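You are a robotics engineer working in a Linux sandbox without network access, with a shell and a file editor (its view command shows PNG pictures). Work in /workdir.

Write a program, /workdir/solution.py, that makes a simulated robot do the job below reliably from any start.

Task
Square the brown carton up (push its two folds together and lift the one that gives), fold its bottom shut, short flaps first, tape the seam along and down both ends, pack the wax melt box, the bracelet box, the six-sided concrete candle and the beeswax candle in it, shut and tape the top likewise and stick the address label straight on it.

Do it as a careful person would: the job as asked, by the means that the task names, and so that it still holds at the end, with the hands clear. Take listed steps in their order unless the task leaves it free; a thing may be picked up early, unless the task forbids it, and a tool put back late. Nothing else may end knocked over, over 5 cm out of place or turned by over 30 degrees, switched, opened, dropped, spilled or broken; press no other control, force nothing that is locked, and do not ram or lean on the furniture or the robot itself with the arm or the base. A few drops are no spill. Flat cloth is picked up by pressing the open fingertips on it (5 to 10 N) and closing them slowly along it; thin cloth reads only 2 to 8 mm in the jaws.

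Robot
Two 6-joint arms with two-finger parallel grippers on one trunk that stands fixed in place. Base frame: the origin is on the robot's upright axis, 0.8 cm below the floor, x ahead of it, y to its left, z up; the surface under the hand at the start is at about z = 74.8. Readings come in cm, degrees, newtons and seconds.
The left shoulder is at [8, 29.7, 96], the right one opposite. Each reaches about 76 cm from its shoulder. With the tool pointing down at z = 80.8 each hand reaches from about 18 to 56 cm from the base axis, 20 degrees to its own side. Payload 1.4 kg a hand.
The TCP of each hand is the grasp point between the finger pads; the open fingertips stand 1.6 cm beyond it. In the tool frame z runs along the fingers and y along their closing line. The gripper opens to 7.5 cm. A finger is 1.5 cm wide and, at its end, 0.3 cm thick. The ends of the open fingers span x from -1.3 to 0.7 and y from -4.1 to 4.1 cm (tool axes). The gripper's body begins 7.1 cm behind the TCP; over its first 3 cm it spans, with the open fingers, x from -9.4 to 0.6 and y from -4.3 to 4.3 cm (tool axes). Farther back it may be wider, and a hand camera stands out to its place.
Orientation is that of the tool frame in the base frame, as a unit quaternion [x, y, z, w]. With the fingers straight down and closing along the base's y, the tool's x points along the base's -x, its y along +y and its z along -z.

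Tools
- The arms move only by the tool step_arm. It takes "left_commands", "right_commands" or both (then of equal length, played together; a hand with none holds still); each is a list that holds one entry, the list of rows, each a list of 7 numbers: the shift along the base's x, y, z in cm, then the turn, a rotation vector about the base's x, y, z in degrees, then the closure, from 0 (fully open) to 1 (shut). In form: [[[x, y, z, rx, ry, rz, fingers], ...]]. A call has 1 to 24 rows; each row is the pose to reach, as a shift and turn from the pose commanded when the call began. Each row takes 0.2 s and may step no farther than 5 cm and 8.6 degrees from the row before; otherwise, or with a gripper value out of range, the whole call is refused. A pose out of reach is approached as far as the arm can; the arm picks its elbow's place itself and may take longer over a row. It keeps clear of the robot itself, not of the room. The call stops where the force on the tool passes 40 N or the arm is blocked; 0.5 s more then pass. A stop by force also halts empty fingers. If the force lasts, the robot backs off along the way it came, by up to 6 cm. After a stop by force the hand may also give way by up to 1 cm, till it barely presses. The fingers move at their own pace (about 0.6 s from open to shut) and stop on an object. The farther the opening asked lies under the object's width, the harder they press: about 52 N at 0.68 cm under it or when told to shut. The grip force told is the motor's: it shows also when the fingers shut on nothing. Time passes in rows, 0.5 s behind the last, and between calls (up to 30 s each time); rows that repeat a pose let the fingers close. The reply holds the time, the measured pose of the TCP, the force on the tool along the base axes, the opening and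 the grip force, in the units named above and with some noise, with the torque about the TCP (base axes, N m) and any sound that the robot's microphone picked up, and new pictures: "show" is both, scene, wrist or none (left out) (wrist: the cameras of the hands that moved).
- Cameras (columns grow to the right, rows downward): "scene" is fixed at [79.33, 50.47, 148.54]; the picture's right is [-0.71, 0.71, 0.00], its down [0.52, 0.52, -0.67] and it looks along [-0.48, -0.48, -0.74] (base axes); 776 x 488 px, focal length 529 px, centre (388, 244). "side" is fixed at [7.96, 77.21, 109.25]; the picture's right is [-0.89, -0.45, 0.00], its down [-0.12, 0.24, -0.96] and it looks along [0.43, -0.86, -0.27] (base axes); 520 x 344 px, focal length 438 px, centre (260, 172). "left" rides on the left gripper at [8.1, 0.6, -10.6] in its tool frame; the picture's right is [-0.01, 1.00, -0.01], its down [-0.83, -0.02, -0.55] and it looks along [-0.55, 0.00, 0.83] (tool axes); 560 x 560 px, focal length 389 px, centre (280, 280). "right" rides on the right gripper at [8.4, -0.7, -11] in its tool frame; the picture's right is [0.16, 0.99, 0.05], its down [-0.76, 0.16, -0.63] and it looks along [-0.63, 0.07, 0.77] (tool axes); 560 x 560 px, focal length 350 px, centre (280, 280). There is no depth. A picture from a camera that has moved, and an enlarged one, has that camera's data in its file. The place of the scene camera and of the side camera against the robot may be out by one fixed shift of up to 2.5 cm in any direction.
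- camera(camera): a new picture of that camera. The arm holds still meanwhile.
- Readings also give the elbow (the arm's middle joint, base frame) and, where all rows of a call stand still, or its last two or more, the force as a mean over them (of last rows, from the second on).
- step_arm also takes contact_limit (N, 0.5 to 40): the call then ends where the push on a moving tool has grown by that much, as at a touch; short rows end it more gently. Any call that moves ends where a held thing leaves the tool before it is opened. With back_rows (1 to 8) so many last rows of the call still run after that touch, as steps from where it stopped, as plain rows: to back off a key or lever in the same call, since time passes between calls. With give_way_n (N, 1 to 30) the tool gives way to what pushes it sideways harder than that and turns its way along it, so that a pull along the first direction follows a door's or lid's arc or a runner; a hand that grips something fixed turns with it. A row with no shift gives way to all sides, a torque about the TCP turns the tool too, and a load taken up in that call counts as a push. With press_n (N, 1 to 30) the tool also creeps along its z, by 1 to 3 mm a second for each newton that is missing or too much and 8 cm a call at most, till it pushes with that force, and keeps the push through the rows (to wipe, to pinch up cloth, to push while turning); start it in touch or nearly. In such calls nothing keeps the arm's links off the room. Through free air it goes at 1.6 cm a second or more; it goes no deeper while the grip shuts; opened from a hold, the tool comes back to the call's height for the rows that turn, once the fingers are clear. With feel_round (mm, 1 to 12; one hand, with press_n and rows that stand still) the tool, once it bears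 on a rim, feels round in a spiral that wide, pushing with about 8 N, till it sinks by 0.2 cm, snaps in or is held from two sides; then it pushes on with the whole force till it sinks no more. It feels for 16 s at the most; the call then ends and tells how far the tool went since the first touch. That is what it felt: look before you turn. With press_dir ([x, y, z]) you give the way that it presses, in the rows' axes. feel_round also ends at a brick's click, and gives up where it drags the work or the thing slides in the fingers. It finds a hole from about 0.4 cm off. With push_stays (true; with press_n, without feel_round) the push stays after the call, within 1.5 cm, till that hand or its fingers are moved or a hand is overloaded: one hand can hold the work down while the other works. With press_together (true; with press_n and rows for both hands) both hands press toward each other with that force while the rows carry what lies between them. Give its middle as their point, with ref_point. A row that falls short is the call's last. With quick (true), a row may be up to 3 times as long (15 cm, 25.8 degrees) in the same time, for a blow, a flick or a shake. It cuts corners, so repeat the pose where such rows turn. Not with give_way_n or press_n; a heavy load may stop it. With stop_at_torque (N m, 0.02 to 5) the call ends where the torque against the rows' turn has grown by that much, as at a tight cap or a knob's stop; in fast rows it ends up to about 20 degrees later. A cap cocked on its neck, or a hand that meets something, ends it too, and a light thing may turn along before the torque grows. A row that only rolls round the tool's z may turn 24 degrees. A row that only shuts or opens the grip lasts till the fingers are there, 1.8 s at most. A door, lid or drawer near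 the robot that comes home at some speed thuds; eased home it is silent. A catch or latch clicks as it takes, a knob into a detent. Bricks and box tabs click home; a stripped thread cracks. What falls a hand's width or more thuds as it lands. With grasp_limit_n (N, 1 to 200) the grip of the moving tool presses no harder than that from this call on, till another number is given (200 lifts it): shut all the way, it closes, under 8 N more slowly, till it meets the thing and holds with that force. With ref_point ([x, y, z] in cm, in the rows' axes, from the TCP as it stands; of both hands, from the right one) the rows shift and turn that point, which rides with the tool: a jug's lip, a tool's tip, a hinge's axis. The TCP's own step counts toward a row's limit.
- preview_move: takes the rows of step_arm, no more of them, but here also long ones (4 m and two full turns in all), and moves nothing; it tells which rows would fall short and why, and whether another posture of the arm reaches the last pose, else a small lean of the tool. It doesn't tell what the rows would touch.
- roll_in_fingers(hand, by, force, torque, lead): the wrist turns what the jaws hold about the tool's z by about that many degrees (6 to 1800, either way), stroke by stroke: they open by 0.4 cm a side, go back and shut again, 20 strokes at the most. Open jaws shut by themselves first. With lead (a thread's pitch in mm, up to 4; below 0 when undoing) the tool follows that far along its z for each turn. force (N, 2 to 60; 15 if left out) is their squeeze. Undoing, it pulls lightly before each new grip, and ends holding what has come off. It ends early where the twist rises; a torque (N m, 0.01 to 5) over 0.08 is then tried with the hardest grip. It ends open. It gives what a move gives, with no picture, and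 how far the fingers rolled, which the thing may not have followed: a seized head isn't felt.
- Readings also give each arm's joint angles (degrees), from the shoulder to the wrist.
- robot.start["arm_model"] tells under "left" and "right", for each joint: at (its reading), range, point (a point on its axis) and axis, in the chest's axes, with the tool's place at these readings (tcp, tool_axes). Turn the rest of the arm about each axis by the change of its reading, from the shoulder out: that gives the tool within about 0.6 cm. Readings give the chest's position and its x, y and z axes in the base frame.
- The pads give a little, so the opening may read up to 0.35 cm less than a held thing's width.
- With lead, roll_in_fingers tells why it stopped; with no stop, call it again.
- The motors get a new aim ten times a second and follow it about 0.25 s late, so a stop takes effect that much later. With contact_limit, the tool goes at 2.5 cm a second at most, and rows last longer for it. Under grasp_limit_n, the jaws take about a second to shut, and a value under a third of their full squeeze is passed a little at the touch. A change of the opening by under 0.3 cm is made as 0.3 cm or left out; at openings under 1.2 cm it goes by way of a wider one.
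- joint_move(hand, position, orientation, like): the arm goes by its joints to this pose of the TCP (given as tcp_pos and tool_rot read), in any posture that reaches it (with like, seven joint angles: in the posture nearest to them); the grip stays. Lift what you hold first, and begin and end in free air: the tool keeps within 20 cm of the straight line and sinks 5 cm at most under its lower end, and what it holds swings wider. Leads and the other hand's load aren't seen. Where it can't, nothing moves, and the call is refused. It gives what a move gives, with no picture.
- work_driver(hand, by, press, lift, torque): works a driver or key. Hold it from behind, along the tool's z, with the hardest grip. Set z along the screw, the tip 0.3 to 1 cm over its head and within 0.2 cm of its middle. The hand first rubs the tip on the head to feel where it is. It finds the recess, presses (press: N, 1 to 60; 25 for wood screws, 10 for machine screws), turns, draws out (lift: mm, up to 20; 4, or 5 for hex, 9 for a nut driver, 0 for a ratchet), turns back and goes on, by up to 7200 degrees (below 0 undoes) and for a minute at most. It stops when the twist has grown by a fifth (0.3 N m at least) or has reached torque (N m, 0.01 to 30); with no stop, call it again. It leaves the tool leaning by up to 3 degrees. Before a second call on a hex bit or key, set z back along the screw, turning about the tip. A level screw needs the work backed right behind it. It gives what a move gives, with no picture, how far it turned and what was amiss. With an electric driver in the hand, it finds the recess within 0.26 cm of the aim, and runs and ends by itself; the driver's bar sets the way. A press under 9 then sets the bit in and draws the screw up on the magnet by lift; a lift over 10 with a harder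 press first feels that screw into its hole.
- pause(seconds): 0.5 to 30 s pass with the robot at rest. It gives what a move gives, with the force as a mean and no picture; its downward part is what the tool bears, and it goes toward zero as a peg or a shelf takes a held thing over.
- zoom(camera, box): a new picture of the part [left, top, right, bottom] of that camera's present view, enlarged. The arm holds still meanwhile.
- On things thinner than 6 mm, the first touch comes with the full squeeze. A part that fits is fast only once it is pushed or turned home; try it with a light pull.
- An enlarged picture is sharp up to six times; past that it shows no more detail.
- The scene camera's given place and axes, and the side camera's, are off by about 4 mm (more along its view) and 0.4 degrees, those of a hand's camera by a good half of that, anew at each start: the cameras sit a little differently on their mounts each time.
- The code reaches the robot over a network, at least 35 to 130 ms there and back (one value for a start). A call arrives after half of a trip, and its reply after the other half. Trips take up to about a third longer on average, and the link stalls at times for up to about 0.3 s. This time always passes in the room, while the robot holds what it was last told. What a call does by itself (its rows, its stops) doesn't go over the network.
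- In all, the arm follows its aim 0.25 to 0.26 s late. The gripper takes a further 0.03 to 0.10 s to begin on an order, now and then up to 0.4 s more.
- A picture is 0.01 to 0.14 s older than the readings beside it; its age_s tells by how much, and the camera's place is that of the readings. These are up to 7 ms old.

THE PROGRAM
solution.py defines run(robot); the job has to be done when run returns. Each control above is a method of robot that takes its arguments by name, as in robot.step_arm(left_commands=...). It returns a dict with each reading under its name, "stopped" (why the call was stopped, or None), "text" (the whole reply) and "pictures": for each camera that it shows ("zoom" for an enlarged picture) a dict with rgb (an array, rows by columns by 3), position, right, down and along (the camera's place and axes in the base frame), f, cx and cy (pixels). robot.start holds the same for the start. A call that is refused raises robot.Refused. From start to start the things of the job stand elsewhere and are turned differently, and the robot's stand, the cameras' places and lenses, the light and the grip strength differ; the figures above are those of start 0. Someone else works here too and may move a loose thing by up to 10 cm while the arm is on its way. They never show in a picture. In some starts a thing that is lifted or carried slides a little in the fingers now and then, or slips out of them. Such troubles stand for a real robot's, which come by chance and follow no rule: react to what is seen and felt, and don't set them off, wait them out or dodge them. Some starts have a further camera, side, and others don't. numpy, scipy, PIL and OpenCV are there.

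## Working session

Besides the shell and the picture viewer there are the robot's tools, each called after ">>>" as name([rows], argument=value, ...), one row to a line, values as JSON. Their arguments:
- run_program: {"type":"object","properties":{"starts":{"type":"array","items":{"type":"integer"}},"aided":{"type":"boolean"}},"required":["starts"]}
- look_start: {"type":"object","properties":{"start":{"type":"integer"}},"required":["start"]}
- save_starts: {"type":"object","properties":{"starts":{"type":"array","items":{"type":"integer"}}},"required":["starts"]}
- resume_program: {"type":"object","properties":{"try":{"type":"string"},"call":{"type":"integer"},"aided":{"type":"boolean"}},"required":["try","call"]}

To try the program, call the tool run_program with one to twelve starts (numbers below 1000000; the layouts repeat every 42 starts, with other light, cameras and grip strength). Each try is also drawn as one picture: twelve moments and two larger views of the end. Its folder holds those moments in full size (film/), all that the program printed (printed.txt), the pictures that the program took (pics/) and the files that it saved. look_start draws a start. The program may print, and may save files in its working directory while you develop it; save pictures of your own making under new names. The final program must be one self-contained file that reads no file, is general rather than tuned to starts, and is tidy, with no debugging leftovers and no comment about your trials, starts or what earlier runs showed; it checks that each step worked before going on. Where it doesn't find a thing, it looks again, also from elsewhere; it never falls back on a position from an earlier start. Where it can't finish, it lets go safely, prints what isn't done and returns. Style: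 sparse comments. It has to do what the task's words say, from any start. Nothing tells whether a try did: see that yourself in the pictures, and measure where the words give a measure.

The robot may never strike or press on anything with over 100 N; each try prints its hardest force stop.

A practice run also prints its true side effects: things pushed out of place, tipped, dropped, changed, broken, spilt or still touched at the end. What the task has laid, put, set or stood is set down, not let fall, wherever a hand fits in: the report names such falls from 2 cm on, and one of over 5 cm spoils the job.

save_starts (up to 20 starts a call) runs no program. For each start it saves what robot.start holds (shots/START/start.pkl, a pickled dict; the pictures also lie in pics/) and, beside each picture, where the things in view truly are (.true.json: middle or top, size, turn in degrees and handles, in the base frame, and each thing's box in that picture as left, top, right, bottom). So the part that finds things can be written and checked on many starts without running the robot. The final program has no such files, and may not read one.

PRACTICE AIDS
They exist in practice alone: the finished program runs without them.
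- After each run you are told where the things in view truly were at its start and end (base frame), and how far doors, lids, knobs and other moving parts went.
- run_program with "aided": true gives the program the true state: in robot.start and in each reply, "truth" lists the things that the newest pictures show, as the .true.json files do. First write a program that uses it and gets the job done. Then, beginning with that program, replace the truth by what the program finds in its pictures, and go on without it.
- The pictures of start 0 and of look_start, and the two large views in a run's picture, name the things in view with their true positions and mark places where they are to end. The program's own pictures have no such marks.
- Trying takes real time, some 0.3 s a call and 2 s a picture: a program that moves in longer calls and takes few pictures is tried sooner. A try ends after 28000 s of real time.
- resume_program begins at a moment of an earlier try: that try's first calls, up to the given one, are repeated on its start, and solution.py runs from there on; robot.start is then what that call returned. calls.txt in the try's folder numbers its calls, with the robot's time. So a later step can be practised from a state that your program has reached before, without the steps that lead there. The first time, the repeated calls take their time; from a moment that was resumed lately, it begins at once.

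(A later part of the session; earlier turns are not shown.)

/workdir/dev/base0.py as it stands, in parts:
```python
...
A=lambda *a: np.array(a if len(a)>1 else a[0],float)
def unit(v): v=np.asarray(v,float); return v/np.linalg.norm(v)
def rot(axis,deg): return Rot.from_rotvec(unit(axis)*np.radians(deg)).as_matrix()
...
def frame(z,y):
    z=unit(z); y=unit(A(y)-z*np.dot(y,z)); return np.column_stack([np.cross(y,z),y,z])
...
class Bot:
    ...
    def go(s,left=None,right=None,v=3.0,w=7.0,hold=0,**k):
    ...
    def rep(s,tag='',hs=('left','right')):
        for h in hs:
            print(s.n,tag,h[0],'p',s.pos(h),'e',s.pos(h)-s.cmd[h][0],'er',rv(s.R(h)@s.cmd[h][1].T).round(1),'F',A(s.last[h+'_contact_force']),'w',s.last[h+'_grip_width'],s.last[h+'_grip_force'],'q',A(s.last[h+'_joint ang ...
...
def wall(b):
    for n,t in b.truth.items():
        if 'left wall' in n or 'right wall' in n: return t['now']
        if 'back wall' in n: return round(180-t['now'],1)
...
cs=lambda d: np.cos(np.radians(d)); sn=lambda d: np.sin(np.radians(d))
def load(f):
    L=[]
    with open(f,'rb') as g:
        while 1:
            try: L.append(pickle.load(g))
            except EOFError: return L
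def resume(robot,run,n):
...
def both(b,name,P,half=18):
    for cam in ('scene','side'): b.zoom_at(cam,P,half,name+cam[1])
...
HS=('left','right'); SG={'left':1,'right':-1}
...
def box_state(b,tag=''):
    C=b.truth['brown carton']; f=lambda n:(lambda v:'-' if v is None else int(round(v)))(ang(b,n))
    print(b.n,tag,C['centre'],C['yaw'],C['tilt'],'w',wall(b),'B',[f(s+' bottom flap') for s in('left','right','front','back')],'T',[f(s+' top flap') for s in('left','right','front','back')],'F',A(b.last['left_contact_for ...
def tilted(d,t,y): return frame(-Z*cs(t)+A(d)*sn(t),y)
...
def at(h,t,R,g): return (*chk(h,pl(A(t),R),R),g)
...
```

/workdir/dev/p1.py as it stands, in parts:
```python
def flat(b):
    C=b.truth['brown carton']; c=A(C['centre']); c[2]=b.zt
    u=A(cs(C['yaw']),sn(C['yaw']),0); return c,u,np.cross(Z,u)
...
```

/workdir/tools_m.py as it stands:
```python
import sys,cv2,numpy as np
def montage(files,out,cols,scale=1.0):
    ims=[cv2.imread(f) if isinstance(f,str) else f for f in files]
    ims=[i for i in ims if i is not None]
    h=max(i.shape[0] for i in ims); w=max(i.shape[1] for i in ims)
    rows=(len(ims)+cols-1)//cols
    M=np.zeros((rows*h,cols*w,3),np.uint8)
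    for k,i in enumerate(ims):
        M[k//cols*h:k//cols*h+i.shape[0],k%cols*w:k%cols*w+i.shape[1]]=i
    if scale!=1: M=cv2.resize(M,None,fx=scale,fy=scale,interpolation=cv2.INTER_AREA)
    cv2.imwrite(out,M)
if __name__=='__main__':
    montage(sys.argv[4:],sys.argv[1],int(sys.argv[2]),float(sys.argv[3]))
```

```bash
cd /workdir; ls; ls runs; wc -l dev/*.py; cat dev/base0.py
```

```text
__pycache__
dev
pics
runs
shots
solution.py
start0
tools_m.py
view
002_start8
003_start8
004_start11
005_start1
006_start1
007_start1
008_start1
009_start14
010_start14
011_start14
012_start14
013_start14
014_start12
015_start14
016_start14
017_start12
018_start12
019_start12
020_start0
021_start0
022_start0
023_start0
  196 dev/base0.py
   16 dev/e1.py
   13 dev/e10.py
   33 dev/e2.py
   18 dev/e3.py
   17 dev/e4.py
   29 dev/e5.py
   29 dev/e6.py
   13 dev/e7.py
    9 dev/e8.py
   20 dev/e9.py
   12 dev/lg.py
   23 dev/m1.py
   11 dev/m2.py
   25 dev/ortho.py
   59 dev/p1.py
   17 dev/t1.py
   13 dev/v.py
  553 total
import numpy as np, cv2, json, pickle, time
from scipy.spatial.transform import Rotation as Rot, Slerp
np.set_printoptions(precision=2,suppress=True,linewidth=200)
A=lambda *a: np.array(a if len(a)>1 else a[0],float)
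def unit(v): v=np.asarray(v,float); return v/np.linalg.norm(v)
def rot(axis,deg): return Rot.from_rotvec(unit(axis)*np.radians(deg)).as_matrix()
def rv(R): return np.degrees(Rot.from_matrix(R).as_rotvec())
def frame(z,y):
    z=unit(z); y=unit(A(y)-z*np.dot(y,z)); return np.column_stack([np.cross(y,z),y,z])
DOWN=frame([0,0,-1],[0,1,0])
X,Y,Z=np.eye(3)
class Bot:
    def __init__(s,robot,cmd=None):
        s.r=robot; s.last=robot.start; s.n=0
        s.cmd=cmd or {h:[A(s.last[h+'_tcp_pos']),Rot.from_quat(s.last[h+'_tool_rot']).as_matrix(),0.0] for h in('left','right')}
        s.truth={t['name']:t for t in s.last.get('truth',[])}
    def call(s,name,**k):
        r=getattr(s.r,name)(**k); s.n+=1
        if 'left_tcp_pos' in r or 'right_tcp_pos' in r: s.last={**s.last,**r}
        for t in r.get('truth',[]): s.truth[t['name']]=t
        return r
    def pos(s,h): return A(s.last[h+'_tcp_pos'])
    def R(s,h): return Rot.from_quat(s.last[h+'_tool_rot']).as_matrix()
    def go(s,left=None,right=None,v=3.0,w=7.0,hold=0,**k):
        # left/right: list of (p,R,g) waypoints, same count
        W={h:x for h,x in(('left',left),('right',right)) if x is not None}
        W={h:([x] if isinstance(x,tuple) else x) for h,x in W.items()}
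        cur={h:list(s.cmd[h]) for h in W}; rows={h:[] for h in W}
        for i in range(len(next(iter(W.values())))):
            tg={h:[cur[h][j] if W[h][i][j] is None else (A(W[h][i][j]) if j<2 else W[h][i][j]) for j in range(3)] for h in W}
            n=max(1,*[int(np.ceil(max(np.linalg.norm(tg[h][0]-cur[h][0])/v,np.linalg.norm(rv(tg[h][1]@cur[h][1].T))/w)-1e-6)) for h in W])
            for h in W:
                d=rv(tg[h][1]@cur[h][1].T)
                for j in range(1,n+1):
                    f=j/n
                    rows[h].append((cur[h][0]+f*(tg[h][0]-cur[h][0]),Rot.from_rotvec(np.radians(d*f)).as_matrix()@cur[h][1],tg[h][2]))
            cur=tg
        for h in W: rows[h]+=[rows[h][-1]]*hold
        N=len(next(iter(rows.values())))
        for a in range(0,N,24):
            kw={h+'_commands':[[[*map(float,p-s.cmd[h][0]),*map(float,rv(R@s.cmd[h][1].T)),float(g)] for p,R,g in rows[h][a:a+24]]] for h in W}
            kk=dict(k)
            if a+24<N: kk.pop('show',None)
            r=s.call('step_arm',**kw,**kk)
            for h in W: s.cmd[h]=list(rows[h][a:a+24][-1])
            with open('log.pkl','ab') as f: pickle.dump((s.n,{h:list(s.cmd[h]) for h in s.cmd},{k:v for k,v in r.items() if k!='pictures'}),f)
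            for k_,v_ in r.items():
                if 'reach' in k_ or 'sound' in k_ or 'heard' in k_: print(s.n,'!!',k_,v_)
            if r['stopped']:
                print('STOPPED',r['stopped'])
                for h in W: s.cmd[h]=[s.pos(h),s.R(h),s.cmd[h][2]]
                break
        return r
    def rep(s,tag='',hs=('left','right')):
        for h in hs:
            print(s.n,tag,h[0],'p',s.pos(h),'e',s.pos(h)-s.cmd[h][0],'er',rv(s.R(h)@s.cmd[h][1].T).round(1),'F',A(s.last[h+'_contact_force']),'w',s.last[h+'_grip_width'],s.last[h+'_grip_force'],'q',A(s.last[h+'_joint angles'])[[0,1,3,4,5,6]].round(0))
    def pic(s,cam,name=None,box=None):
        r=s.call('zoom',camera=cam,box=box) if box is not None else s.call('camera',camera=cam)
        p=next(iter(r['pictures'].values()))
        if name: cv2.imwrite(name+'.png',p['rgb'][...,::-1])
        return p
    def zoom_at(s,cam,P,half,name):
        p=s.r.start['pictures'][cam] if cam in s.r.start.get('pictures',{}) else s.cams[cam]
        u,v=proj(p,P); d=np.dot(A(P)-p['position'],p['along']); r=half*p['f']/d
        return s.pic(cam,name,[max(0,int(u-r)),max(0,int(v-r*.63)),int(min(2*p['cx'],u+r)),int(min(2*p['cy'],v+r*.63))])
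def proj(p,P):
    d=np.asarray(P,float)-p['position']; z=d@p['along']
    return np.stack([p['cx']+p['f']*(d@p['right'])/z,p['cy']+p['f']*(d@p['down'])/z],-1)
def ray(p,uv):
    uv=np.asarray(uv,float)
    return (uv[...,:1]-p['cx'])/p['f']*p['right']+(uv[...,1:]-p['cy'])/p['f']*p['down']+p['along']
def onz(p,uv,z):
    d=ray(p,uv); return p['position']+d*((z-p['position'][2])/d[...,2:])
QLO=A(-145,-85,5,-85,5,-115); QHI=A(170,115,172,85,175,115)
def ik(h,p,R):
    sg=1 if h=='left' else -1
    x,y,z=R.T
    W=A(p)-4.4*x-16.63*z-A(6,30*sg,96)
    hd=np.arctan2(W[1],W[0]); e=A(np.cos(hd),np.sin(hd),0); n=A(-e[1],e[0],0)
    phi=np.arctan2(z@e,z[2]); 
    if phi<-np.pi/4: phi+=2*np.pi
    d=np.sin(phi)*e+np.cos(phi)*Z; up=np.cross(d,n)
    q5=90+sg*np.degrees(np.arcsin(np.clip(z@n,-1,1)))
    q6=-sg*np.degrees(np.arctan2(y@up,-(x@up)))
    r,hh=W@e-2-7.4*np.sin(phi),W[2]-7.4*np.cos(phi)
    D=np.hypot(r,hh); L1,L2=26.4,np.hypot(24.5,6)
    c=(D*D-L1*L1-L2*L2)/(2*L1*L2)
    over=max(0,D-L1-L2)
    bend=np.arccos(np.clip(c,-1,1))
    q2=np.degrees(np.arctan2(r,hh)-np.arctan2(L2*np.sin(bend),L1+L2*np.cos(bend)))
    q3=np.degrees(bend+np.arctan2(6,24.5))
    q=A(-sg*np.degrees(hd),q2,q3,np.degrees(phi)-q2-q3,q5,q6)
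    m=min(np.min(q-QLO),np.min(QHI-q),np.degrees(bend)-15-10*over)
    return q,m
def tr(b,tag=''):
    T=b.truth; o=[]
    c=T.get('brown carton')
    if c: o.append(f"C{c['centre']} y{c['yaw']} t{c['tilt']}")
    for n,t in sorted(T.items()):
        if 'now' in t: o.append(''.join(w[0] for w in n.split()[2:])+('k' if 'back' in n else '')+f"={t['now']:.0f}")
    print(b.n,tag,'t=%.1f'%b.last['time_s'],*o)
def snap(b,name,P,half=30,cam='scene'):
    b.truth={}
    p=b.zoom_at(cam,P,half,name); tr(b,name); return p
def tip(b,h): return b.pos(h)+1.6*b.R(h)[:,2]
pl=lambda t,R: t-1.6*R[:,2]
def servo(b,tg,n=3,tol=0.08,**k):
    # tg: {hand:(tip,R,g)}
    b.go(**{h:(pl(t,R),R,g) for h,(t,R,g) in tg.items()},hold=2,**k)
    for i in range(n):
        e={h:t-tip(b,h) for h,(t,R,g) in tg.items()}
        if max(np.abs(x).max() for x in e.values())<tol: break
        b.go(**{h:(b.cmd[h][0]+0.8*e[h],None,None) for h in tg},hold=2)
def touch(b,hs,d=-Z,f=5,step=0.25,n=16,verbose=False):
    F0={h:A(b.last[h+'_contact_force']) for h in hs}; out={}; log={h:[] for h in hs}
    for i in range(n):
        act=[h for h in hs if h not in out]
        if not act: break
        b.go(**{h:(b.cmd[h][0]+d*step,None,None) for h in act},hold=2)
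        for h in act:
            F=A(b.last[h+'_contact_force'])
            if i==1: F0[h]=F
            log[h].append((round(float(tip(b,h)@d),2),round(float(-F@d),1)))
            if i>1 and -(F-F0[h])@d>f: out[h]=tip(b,h)
    if verbose: print(log)
    return out

def fk(h,q,jac=False):
    sg=1 if h=='left' else -1
    P=A([6,30*sg,96],[8,30*sg,96],[8,30*sg,122.4],[32.5,30*sg,128.4],[39.9,30*sg,128.4],[43.4,30*sg,128.4],[56.53,30*sg,124.0])
    ax=A([0,0,-sg],[0,1,0],[0,1,0],[0,1,0],[0,0,sg],[-sg,0,0])
    R=A([0,0,1],[0,1,0],[-1,0,0]); d=A(q)-A(0,0,90,0,90,0)
    for i in range(6):
        M=rot(ax[i],d[i]); P[i+1:]=(P[i+1:]-P[i])@M.T+P[i]; ax[i+1:]=ax[i+1:]@M.T; R=M@R
    if jac: return np.vstack([np.cross(ax,P[6]-P[:6]).T/100,ax.T])
    return P[6],R
def wall(b):
    for n,t in b.truth.items():
        if 'left wall' in n or 'right wall' in n: return t['now']
        if 'back wall' in n: return round(180-t['now'],1)
KP=A(280,200,200,14,14,11)
def loaded(h,t,R,F):
    p=pl(t,R); q,m=ik(h,p,R); J=fk(h,q,True)
    tau=J.T@np.r_[F,np.cross(t-p,F)/100]
    return fk(h,q+np.degrees(tau/KP))
cs=lambda d: np.cos(np.radians(d)); sn=lambda d: np.sin(np.radians(d))
def load(f):
    L=[]
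    with open(f,'rb') as g:
        while 1:
            try: L.append(pickle.load(g))
            except EOFError: return L
def resume(robot,run,n):
    import glob
    b=Bot(robot)
    L=[x for x in load(glob.glob(f'/workdir/runs/{run}*/log.pkl')[0]) if x[0]<=n]
    b.cmd=L[-1][1]; b.n=n
    for x in L:
        b.last={**x[2],**b.last} if x is L[-1] else b.last
    b.truth={**{t['name']:t for x in L for t in x[2].get('truth',[])},**b.truth}
    s=int(glob.glob(f'/workdir/runs/{run}*')[0].split('start')[-1])
    st=pickle.load(open(f'/workdir/shots/{s}/start.pkl','rb')); b.cams=st['pictures']; b.r.start['pictures']=st['pictures']
    return b
def ang(b,n):
    t=b.truth.get('brown carton '+n); return t and t['now']
def gunR(d,p):
    gx=-A(d)*cs(p)-Z*sn(p); gy=-A(d)*sn(p)+Z*cs(p); return np.column_stack([gx,gy,np.cross(gx,gy)])
ROLLER=A(14.15,-5.05,0)
def grasp_tf(beta,xg,h=0):
    Rg=frame(A(sn(beta),0,-cs(beta)),Y); pg=A(xg,-1.7,h)
    return Rg,pg
def gun_pose(P,G,tf):
    Rg,pg=tf; return A(P)+G@(pg-ROLLER),G@Rg
def chk(h,p,R,tag=''):
    q,m=ik(h,p,R)
    if m<2: print('IK!',tag,h,q.round(),round(m))
    return p,R
def both(b,name,P,half=18):
    for cam in ('scene','side'): b.zoom_at(cam,P,half,name+cam[1])
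def roller(b,tf):
    Rg,pg=tf; G=b.R('right')@Rg.T; return b.pos('right')+G@(ROLLER-pg),G
def extra(r):
    for k,v in r.items():
        if k not in('pictures','truth','text','stopped','time_s') and not k.startswith(('left','right','chest')): print('  ++',k,v)
HS=('left','right'); SG={'left':1,'right':-1}
def tc(b,n=''): return A(b.truth[('brown carton '+n).strip()]['centre'])
def box_state(b,tag=''):
    C=b.truth['brown carton']; f=lambda n:(lambda v:'-' if v is None else int(round(v)))(ang(b,n))
    print(b.n,tag,C['centre'],C['yaw'],C['tilt'],'w',wall(b),'B',[f(s+' bottom flap') for s in('left','right','front','back')],'T',[f(s+' top flap') for s in('left','right','front','back')],'F',A(b.last['left_contact_force']).round(),A(b.last['right_contact_force']).round())
def tilted(d,t,y): return frame(-Z*cs(t)+A(d)*sn(t),y)
def push(h,t,R,F,g): 
    p,R2=loaded(h,A(t),R,A(F)); return (*chk(h,p,R2),g)
def at(h,t,R,g): return (*chk(h,pl(A(t),R),R),g)
def sideR(h,u,w,eps):
    s=SG[h]; a=np.cross(Z,u); wv=a*cs(w)-Z*sn(w)
    return frame(s*u*cs(eps)+wv*sn(eps),s*np.cross(u,wv))
```

```bash
cd /workdir; cat dev/p1.py; cat dev/e8.py; cat dev/e10.py; cat dev/mk.sh; cat dev/v.py; cat dev/lg.py
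```

```text
def flat(b):
    C=b.truth['brown carton']; c=A(C['centre']); c[2]=b.zt
    u=A(cs(C['yaw']),sn(C['yaw']),0); return c,u,np.cross(Z,u)
def resync(b,hs=HS):
    for h in hs: b.call('joint_move',hand=h,position=list(b.cmd[h][0]),orientation=list(Rot.from_matrix(b.cmd[h][1]).as_quat()))
def drag(b,c1,u1):
  for it in range(3):
    c,u,a=flat(b)
    if np.linalg.norm(c-c1)<1.5 and u@u1>cs(3): break
    R={h:tilted(A(cs(25),-SG[h]*sn(25),0),10,Y) for h in HS}; s={'left':-4,'right':17}
    P=lambda h,c,u,z: c+u*s[h]+Z*z
    b.go(**{h:at(h,P(h,c,u,6),R[h],1) for h in HS})
    b.go(**{h:at(h,P(h,c,u,2),R[h],1) for h in HS},v=2,hold=1)
    b.go(**{h:(None,None,1) for h in HS},hold=7,press_n=4,press_dir=[0,0,-1])
    d={h:P(h,c1,u1,0)-P(h,c,u,0) for h in HS}
    b.go(**{h:at(h,P(h,c1,u1,2)+unit(d[h])*min(1.8,2*np.linalg.norm(d[h])),R[h],1) for h in HS},v=.6,hold=1,press_n=4,press_dir=[0,0,-1])
    b.go(**{h:at(h,P(h,c1,u1,7),R[h],1) for h in HS},v=2,hold=1); resync(b); box_state(b,'dragged')
def square(b):
    c,u,a=flat(b)
    RL=tilted(u,30,-u); RR=tilted(-u,25,-u)
    b.go(left=[at('left',c-u*12+5*Z,RL,1),at('left',c-u*12+1*Z,RL,1)],right=[at('right',c+u*27+5*Z,RR,1),at('right',c+u*27+1.5*Z,RR,1)])
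    servo(b,{'left':(c-u*11.3,RL,1),'right':(c+u*26.2+.7*Z,RR,1)})
    for F,lift in ((0,0),(4,0),(7,0),(7,1.5),(10,1.5),(13,1.5),(16,1.5),(19,1.5),(22,1.5),(25,1.5)):
        b.go(left=push('left',c-u*10.6+lift*.2*Z,RL,u*F,1),right=push('right',c+u*25.6+(lift+.7)*Z,RR,-u*F,1),v=.6,hold=2)
        if wall(b)>4: break
    box_state(b,f'gave {F}')
    def arc(th,F,RL=RL):
        d=u*cs(th)+Z*sn(th); g=unit(21*u+15*d)
        return push('left',c-u*10.6,RL,u*F,1),push('right',c+u*10.5+15*d+.2*Z,RR,-g*F,1)
    def run(L,v):
        L=[arc(*x) for x in L]; b.go(left=[x[0] for x in L],right=[x[1] for x in L],v=v,hold=2); box_state(b,'arc')
    run([(14,F*.7),(22,8),(35,5),(50,4),(65,3),(80,3),(90,3)],1)
    R2=tilted(u,58,-u)
    run([(90,3,R2),(105,3,R2),(120,3,R2),(134,3,R2)],1)
    run([(120,3,R2),(110,3,R2),(100,2,R2)],1)
    b.go(right=(b.cmd['right'][0]+Z*3+u*1,None,None),v=.5,hold=2); box_state(b,'off')
    b.go(left=(b.cmd['left'][0]-u*4+Z*2,None,None),right=(b.cmd['right'][0]+Z*2+u*10,None,None),v=2,hold=2); box_state(b,'free')
def turn(b,c0,c1,u,u1=None,tall0=False,eps=35,F=6,g=.35):
    u1=u if u1 is None else u1
    P=lambda h,c,u,d=0: c-SG[h]*u*(10.85+d)
    ra,rb=(7.85,12.85) if tall0 else (12.85,7.85)
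    def path(w0,f):
        c=c0+(c1-c0)*f; uu=unit(u+(u1-u)*f)
        c[2]=b.zt+ra*sn(90*f)+rb*cs(90*f)+(2.2 if 0<f<1 else 0)
        return c,uu,w0+90*f
    fs=(0,.01,.15,.3,.45,.6,.75,.88,.99,1)
    def margin(w0):
        return min(ik(h,*loaded(h,P(h,c,uu,d),sideR(h,uu,w,eps),SG[h]*uu*F*(d==0)))[1] for c,uu,w in (path(w0,f) for f in fs) for h in HS for d in (0,3))
    w0=max(range(0,50,3),key=margin); print('w0',w0,margin(w0))
    c0,_,_=path(w0,0); c1,_,_=path(w0,1)
    b.go(**{h:[at(h,P(h,c0,u,6)+Z*7,sideR(h,u,w0+15,eps),g),at(h,P(h,c0,u,4),sideR(h,u,w0,eps),g)] for h in HS})
    b.go(**{h:at(h,P(h,c0,u,1),sideR(h,u,w0,eps),g) for h in HS},v=1.5,hold=1); box_state(b,'near')
    hold=lambda h,f:(lambda c,uu,w:push(h,P(h,c,uu),sideR(h,uu,w,eps),SG[h]*uu*F,g))(*path(w0,f))
    b.go(**{h:hold(h,0) for h in HS},v=.5,hold=2); box_state(b,'held')
    print('gap',(tip(b,'right')-tip(b,'left'))@u)
    for ff in (fs[1:5],fs[5:]):
        b.go(**{h:[hold(h,f) for f in ff] for h in HS},v=1.2,w=5,hold=2); box_state(b,'turned')
    b.go(**{h:at(h,P(h,c1,u1,.7),sideR(h,u1,w0+90,eps),g) for h in HS},v=.5,hold=2)
    b.go(**{h:[at(h,P(h,c1,u1,3),sideR(h,u1,w0+90,eps),g),at(h,P(h,c1,u1,8)+Z*6,sideR(h,u1,60,eps),g)] for h in HS},v=2,hold=2); box_state(b,'off')
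def run(robot):
    b=Bot(robot); b.zt=b.truth['brown carton']['foot_top_z'][0]
    drag(b,A(45,9,b.zt),-Y)
    square(b); print('CALL',b.n)
    b.zoom_at('scene',A(44,5,85),30,'a')
    c,u,a=flat(b)
    if wall(b)<50: return
    turn(b,c,A(40,5,0),u,-Y)
    b.zoom_at('scene',A(44,5,85),30,'b'); box_state(b); print('CALL',b.n)
def run(robot):
    b=resume(robot,'022',39); b.zt=74.8
    def st(tag):
        box_state(b,tag); print('    ',tip(b,'left').round(1),tip(b,'right').round(1),b.last['left_mean force'],b.last['right_mean force'])
    def rows(L,**k):
        ref=(tip(b,'left')+tip(b,'right'))/2-b.pos('right')
        r=b.call('step_arm',left_commands=[[[*map(float,x),.35] for x in L]],right_commands=[[[*map(float,x),.35] for x in L]],press_n=8,press_together=True,ref_point=list(map(float,ref)),**k); extra(r); return r
    r=rows([[0]*6]*8); st('press')
    u=-Y
    for i in range(6):
        dz=[4.5,3,1.5,0,-1,-1.5][i]
        L=[[-.8*f,-.6*f,dz*f,*(-u*15*f)] for f in np.linspace(0,1,7)[1:]]; rows(L+[L[-1]]*2); st(i)
    b.zoom_at('scene',A(44,5,85),30,'b'); print(b.truth['brown carton'])
#!/bin/bash
cd /workdir/dev; cat "$@" > ../solution.py; python3 -m py_compile ../solution.py
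import sys,glob,cv2,numpy as np
sys.path.insert(0,'/workdir')
from tools_m import montage
# v.py cols scale names... (from the newest run, or RUN=...)
import os
d=os.environ.get('RUN') and glob.glob(f"/workdir/runs/{os.environ['RUN']}*")[0] or max(glob.glob('/workdir/runs/*'),key=lambda f:int(os.path.basename(f).split('_')[0]))
ims=[]
for n in sys.argv[3:]:
    for f in sorted(glob.glob(f'{d}/{n}.png')+glob.glob(f'{d}/{n}.jpg')):
        im=cv2.imread(f); g=np.log(0.45)/np.log(np.clip(im.mean()/255,.1,.45))
        im=(255*(im/255.)**g).astype(np.uint8)
        cv2.putText(im,os.path.basename(f)[:-4],(5,25),0,0.9,(0,255,255),2); ims.append(im)
montage(ims,os.environ.get('OUT','/workdir/view/a.png'),int(sys.argv[1]),float(sys.argv[2])); print(d,len(ims))
exec(open('/workdir/dev/base0.py').read())
import sys,glob
run,a,z=sys.argv[1],int(sys.argv[2]),int(sys.argv[3]); hs=sys.argv[4] if len(sys.argv)>4 else 'lr'
for n,cmd,r in load(glob.glob(f'/workdir/runs/{run}*/log.pkl')[0]):
    if a<=n<=z:
        o=[]
        for h in('left','right'):
            if h[0] not in hs: continue
            R=Rot.from_quat(r[h+'_tool_rot']).as_matrix(); t=A(r[h+'_tcp_pos'])+1.6*R[:,2]
            o.append(f"{h[0]} tip{t.round(1)} cmd{(cmd[h][0]+1.6*cmd[h][1][:,2]).round(1)} F{A(r[h+'_contact_force']).round()}")
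        T={t['name']:t for t in r.get('truth',[])}; C=T.get('brown carton')
        print(n,*o,C and (C['centre'],C['yaw'],C['tilt']))
```

View /workdir/start0/pics/000_scene.png

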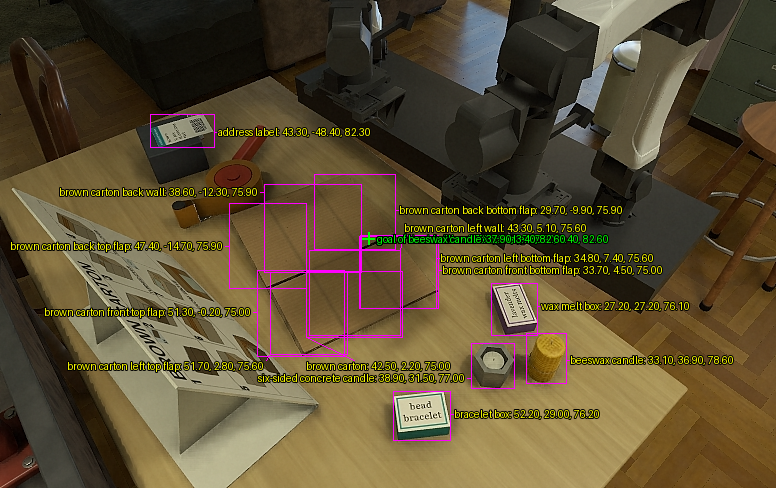

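```bash
cd /workdir; ls start0/pics shots/0 pics | head -60; python3 - <<'E'
import json,glob
f=glob.glob('shots/0/*scene*.true.json')+glob.glob('pics/*scene*.true.json')
print(f[:3])
print(json.dumps(json.load(open(f[0])),indent=0)[:7000].replace('\n',' '))
E
```

```text
pics:

shots/0:
pics
start.pkl

start0/pics:
000_left.json
000_left.png
000_right.json
000_right.png
000_scene.json
000_scene.png
000_side.json
000_side.png
[]Traceback (most recent call last):
  File "<stdin>", line 4, in <module>
IndexError: list index out of range
```

```bash
cd /workdir; ls shots/0/pics; python3 - <<'E'
import json,glob
f=glob.glob('shots/0/pics/*scene*.true.json')
T=json.load(open(f[0]))
for t in (T if isinstance(T,list) else T.get('things',T)): print(t)
E
ls view | head -80
```

```text
000_left.json
000_left.png
000_left.true.json
000_right.json
000_right.png
000_right.true.json
000_scene.json
000_scene.png
000_scene.true.json
000_side.json
000_side.png
000_side.true.json
{'name': 'brown carton', 'centre': [42.5, 2.2, 75.0], 'size': [21.0, 10.6, 0.4], 'yaw': -105.0, 'tilt': 0, 'foot_top_z': [74.8, 75.1], 'box': [306, 271, 402, 337]}
{'name': 'wax melt box', 'centre': [27.2, 27.2, 76.1], 'size': [8.3, 5.1, 2.5], 'yaw': -126.0, 'tilt': 0, 'foot_top_z': [74.8, 77.3], 'box': [491, 283, 537, 335]}
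{'name': 'brown carton inside', 'top': [37.9, 3.4, 82.6], 'size': [19.8, 13.8], 'yaw': -105.0}
{'name': 'bracelet box', 'centre': [52.2, 29.0, 76.2], 'size': [7.3, 5.4, 2.9], 'yaw': 141.0, 'tilt': 0, 'foot_top_z': [74.8, 77.7], 'box': [393, 391, 450, 440]}
{'name': 'six-sided concrete candle', 'centre': [38.9, 31.5, 77.0], 'size': [5.1, 5.9, 4.4], 'yaw': 159.0, 'tilt': 0, 'foot_top_z': [74.8, 79.1], 'box': [471, 343, 514, 388]}
{'name': 'beeswax candle', 'centre': [33.1, 36.9, 78.6], 'size': [4.3, 4.3, 7.7], 'yaw': -90.0, 'tilt': 0, 'foot_top_z': [74.8, 82.5], 'box': [526, 333, 566, 383]}
{'name': 'address label', 'centre': [43.3, -48.4, 82.3], 'size': [7.6, 11.4, 0.0], 'yaw': -105.0, 'tilt': 0, 'foot_top_z': [82.2, 82.4], 'box': [150, 114, 214, 147]}
{'name': 'brown carton back bottom flap', 'centre': [29.7, -9.9, 75.9], 'handles': [[26.0, -12.4, 75.9]], 'moves': 'turns', 'axis': [-0.26, -0.96, 0.0], 'pivot': [33.4, -10.9, 75.9], 'now': 0.0, 'shut_open': [90.0, 0.0], 'box': [314, 174, 395, 249]}
{'name': 'brown carton right bottom flap', 'centre': [29.3, -12.9, 75.2], 'handles': [[27.1, -9.8, 75.1]], 'moves': 'turns', 'axis': [0.26, 0.96, -0.03], 'pivot': [33.0, -13.9, 75.2], 'now': -0.0, 'shut_open': [90.0, 0.0]}
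{'name': 'brown carton back wall', 'centre': [38.6, -12.3, 75.9], 'moves': 'turns', 'axis': [-0.96, 0.26, 0.0], 'pivot': [35.8, -22.4, 75.7], 'now': 178.0, 'shut_open': [90.0, 0.0], 'box': [264, 184, 361, 272]}
{'name': 'brown carton front bottom flap', 'centre': [33.7, 4.5, 75.0], 'handles': [[31.7, 8.6, 75.0]], 'moves': 'turns', 'axis': [0.26, 0.96, 0.0], 'pivot': [37.4, 3.5, 75.0], 'now': 0.0, 'shut_open': [90.0, 0.0], 'box': [360, 235, 438, 308]}
{'name': 'brown carton left bottom flap', 'centre': [34.8, 7.4, 75.6], 'handles': [[31.3, 5.8, 75.7]], 'moves': 'turns', 'axis': [-0.26, -0.96, 0.03], 'pivot': [38.5, 6.3, 75.6], 'now': 0.0, 'shut_open': [90.0, 0.0], 'box': [359, 236, 436, 308]}
{'name': 'brown carton left wall', 'centre': [43.3, 5.1, 75.6], 'moves': 'turns', 'axis': [-0.96, 0.26, 0.0], 'pivot': [41.3, -2.2, 75.7], 'now': 2.0, 'shut_open': [90.0, 0.0], 'box': [309, 250, 400, 335]}
{'name': 'brown carton back top flap', 'centre': [47.4, -14.7, 75.9], 'handles': [[50.2, -15.5, 75.9]], 'moves': 'turns', 'axis': [0.26, 0.96, 0.0], 'pivot': [43.7, -13.7, 75.9], 'now': 0.0, 'shut_open': [90.0, 0.0], 'box': [229, 203, 306, 288]}
{'name': 'brown carton front top flap', 'centre': [51.3, -0.2, 75.0], 'handles': [[54.2, -1.0, 75.0]], 'moves': 'turns', 'axis': [-0.26, -0.96, 0.0], 'pivot': [47.6, 0.8, 75.0], 'now': 0.0, 'shut_open': [90.0, 0.0], 'box': [257, 270, 344, 356]}
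{'name': 'brown carton left top flap', 'centre': [51.7, 2.8, 75.6], 'handles': [[54.6, 2.0, 75.6]], 'moves': 'turns', 'axis': [0.26, 0.96, -0.03], 'pivot': [48.0, 3.8, 75.6], 'now': 0.0, 'shut_open': [90.0, 0.0], 'box': [270, 272, 347, 354]}
a.png
b.png
```

```bash
cd /workdir; cat runs/023_start0/printed.txt | cut -c1-260; ls runs/023_start0 runs/023_start0/film; RUN=023 python3 dev/v.py 4 0.5 'film/*'
```

```text
40 press [45.3, 8.8, 75.0] -86.0 0 w 90.3 B [0, 0, 0, 0] T [1, 0, 0, -1] F [-2. 11.  5.] [ -1. -10.   5.]
     [44.4 19.6 82.6] [45.9 -1.9 83.4] [-1.56, 9.34, 3.09] [-0.82, -10.34, 5.42]
41 0 [44.7, 8.2, 80.1] -88.0 29 w 122.1 B [0, 1, 1, 0] T [1, 0, 1, -1] F [ 1.  1. -4.] [-1. -3. -4.]
     [43.4 17.8 87.2] [44.3 -0.9 87.5] [0.17, 3.37, -3.94] [-0.58, -4.27, -4.74]
42 1 [45.7, 8.7, 83.4] -94.0 54 w 135.0 B [1, 1, 1, 0] T [1, 0, 1, -1] F [ 0. 10.  1.] [-1. -9. -3.]
     [43.  14.9 90.6] [43.5  0.4 89.7] [1.75, 6.29, -1.18] [-0.31, -6.35, -4.11]
43 2 [46.0, 9.5, 84.7] -95.0 69 w 135.0 B [1, 0, 2, 0] T [1, 0, 1, -1] F [-4. 10.  2.] [ -7. -11.  -5.]
     [43.  13.3 92.5] [42.3 -0.1 89.8] [-2.96, 9.14, 2.76] [-4.64, -9.83, -5.07]
44 3 [44.7, 9.0, 84.7] -98.0 67 w 135.0 B [1, -1, 4, 0] T [1, 0, 1, -1] F [-6.  9.  2.] [ -8. -12.  -5.]
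     [41.3 12.9 91.9] [41.5 -0.7 89.9] [-4.3, 9.7, 3.32] [-7.14, -12.07, -4.09]
45 4 [44.0, 8.9, 84.6] -92.0 67 w 135.0 B [1, -1, 4, 0] T [1, 0, 1, -1] F [-7.  8.  2.] [ -8. -12.  -5.]
     [39.3 12.5 90.8] [41.  -1.2 89.1] [-6.9, 9.5, 1.92] [-6.85, -11.07, -4.15]
46 5 [43.8, 8.6, 84.8] -86.0 69 w 135.0 B [1, -2, 5, 0] T [1, 0, 1, -1] F [-7.  9.  6.] [ -4. -12.   2.]
     [37.7 11.8 90. ] [40.2 -1.7 87.9] [-7.12, 9.81, 5.5] [-4.14, -12.87, 1.39]
{'name': 'brown carton', 'centre': [43.8, 8.6, 84.8], 'size': [21.0, 10.6, 0.4], 'yaw': -86.0, 'tilt': 69, 'foot_top_z': [74.8, 94.7]}
runs/023_start0:
b.png
calls.txt
film
film.png
pics
printed.txt
solution.py

runs/023_start0/film:
00_0s.png
01_6s.png
02_18s.png
03_23s.png
04_29s.png
05_41s.png
06_50s.png
07_61s.png
08_69s.png
09_75s.png
10_88s.png
11_89s.png
/workdir/runs/023_start0 12
```

View /workdir/view/a.png

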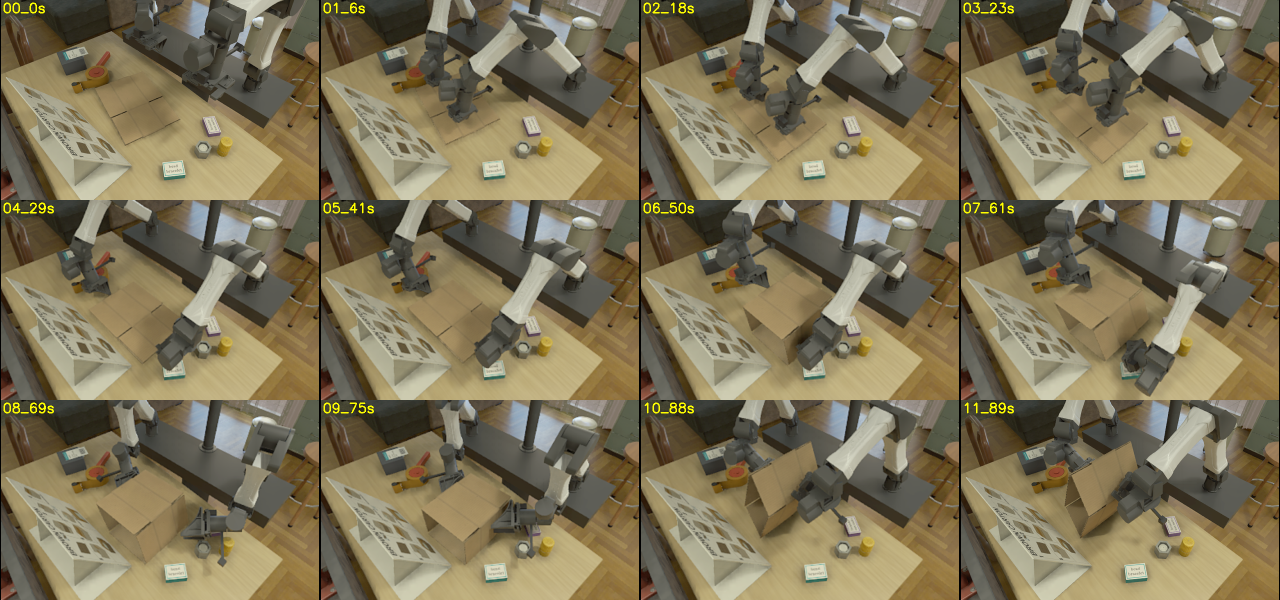

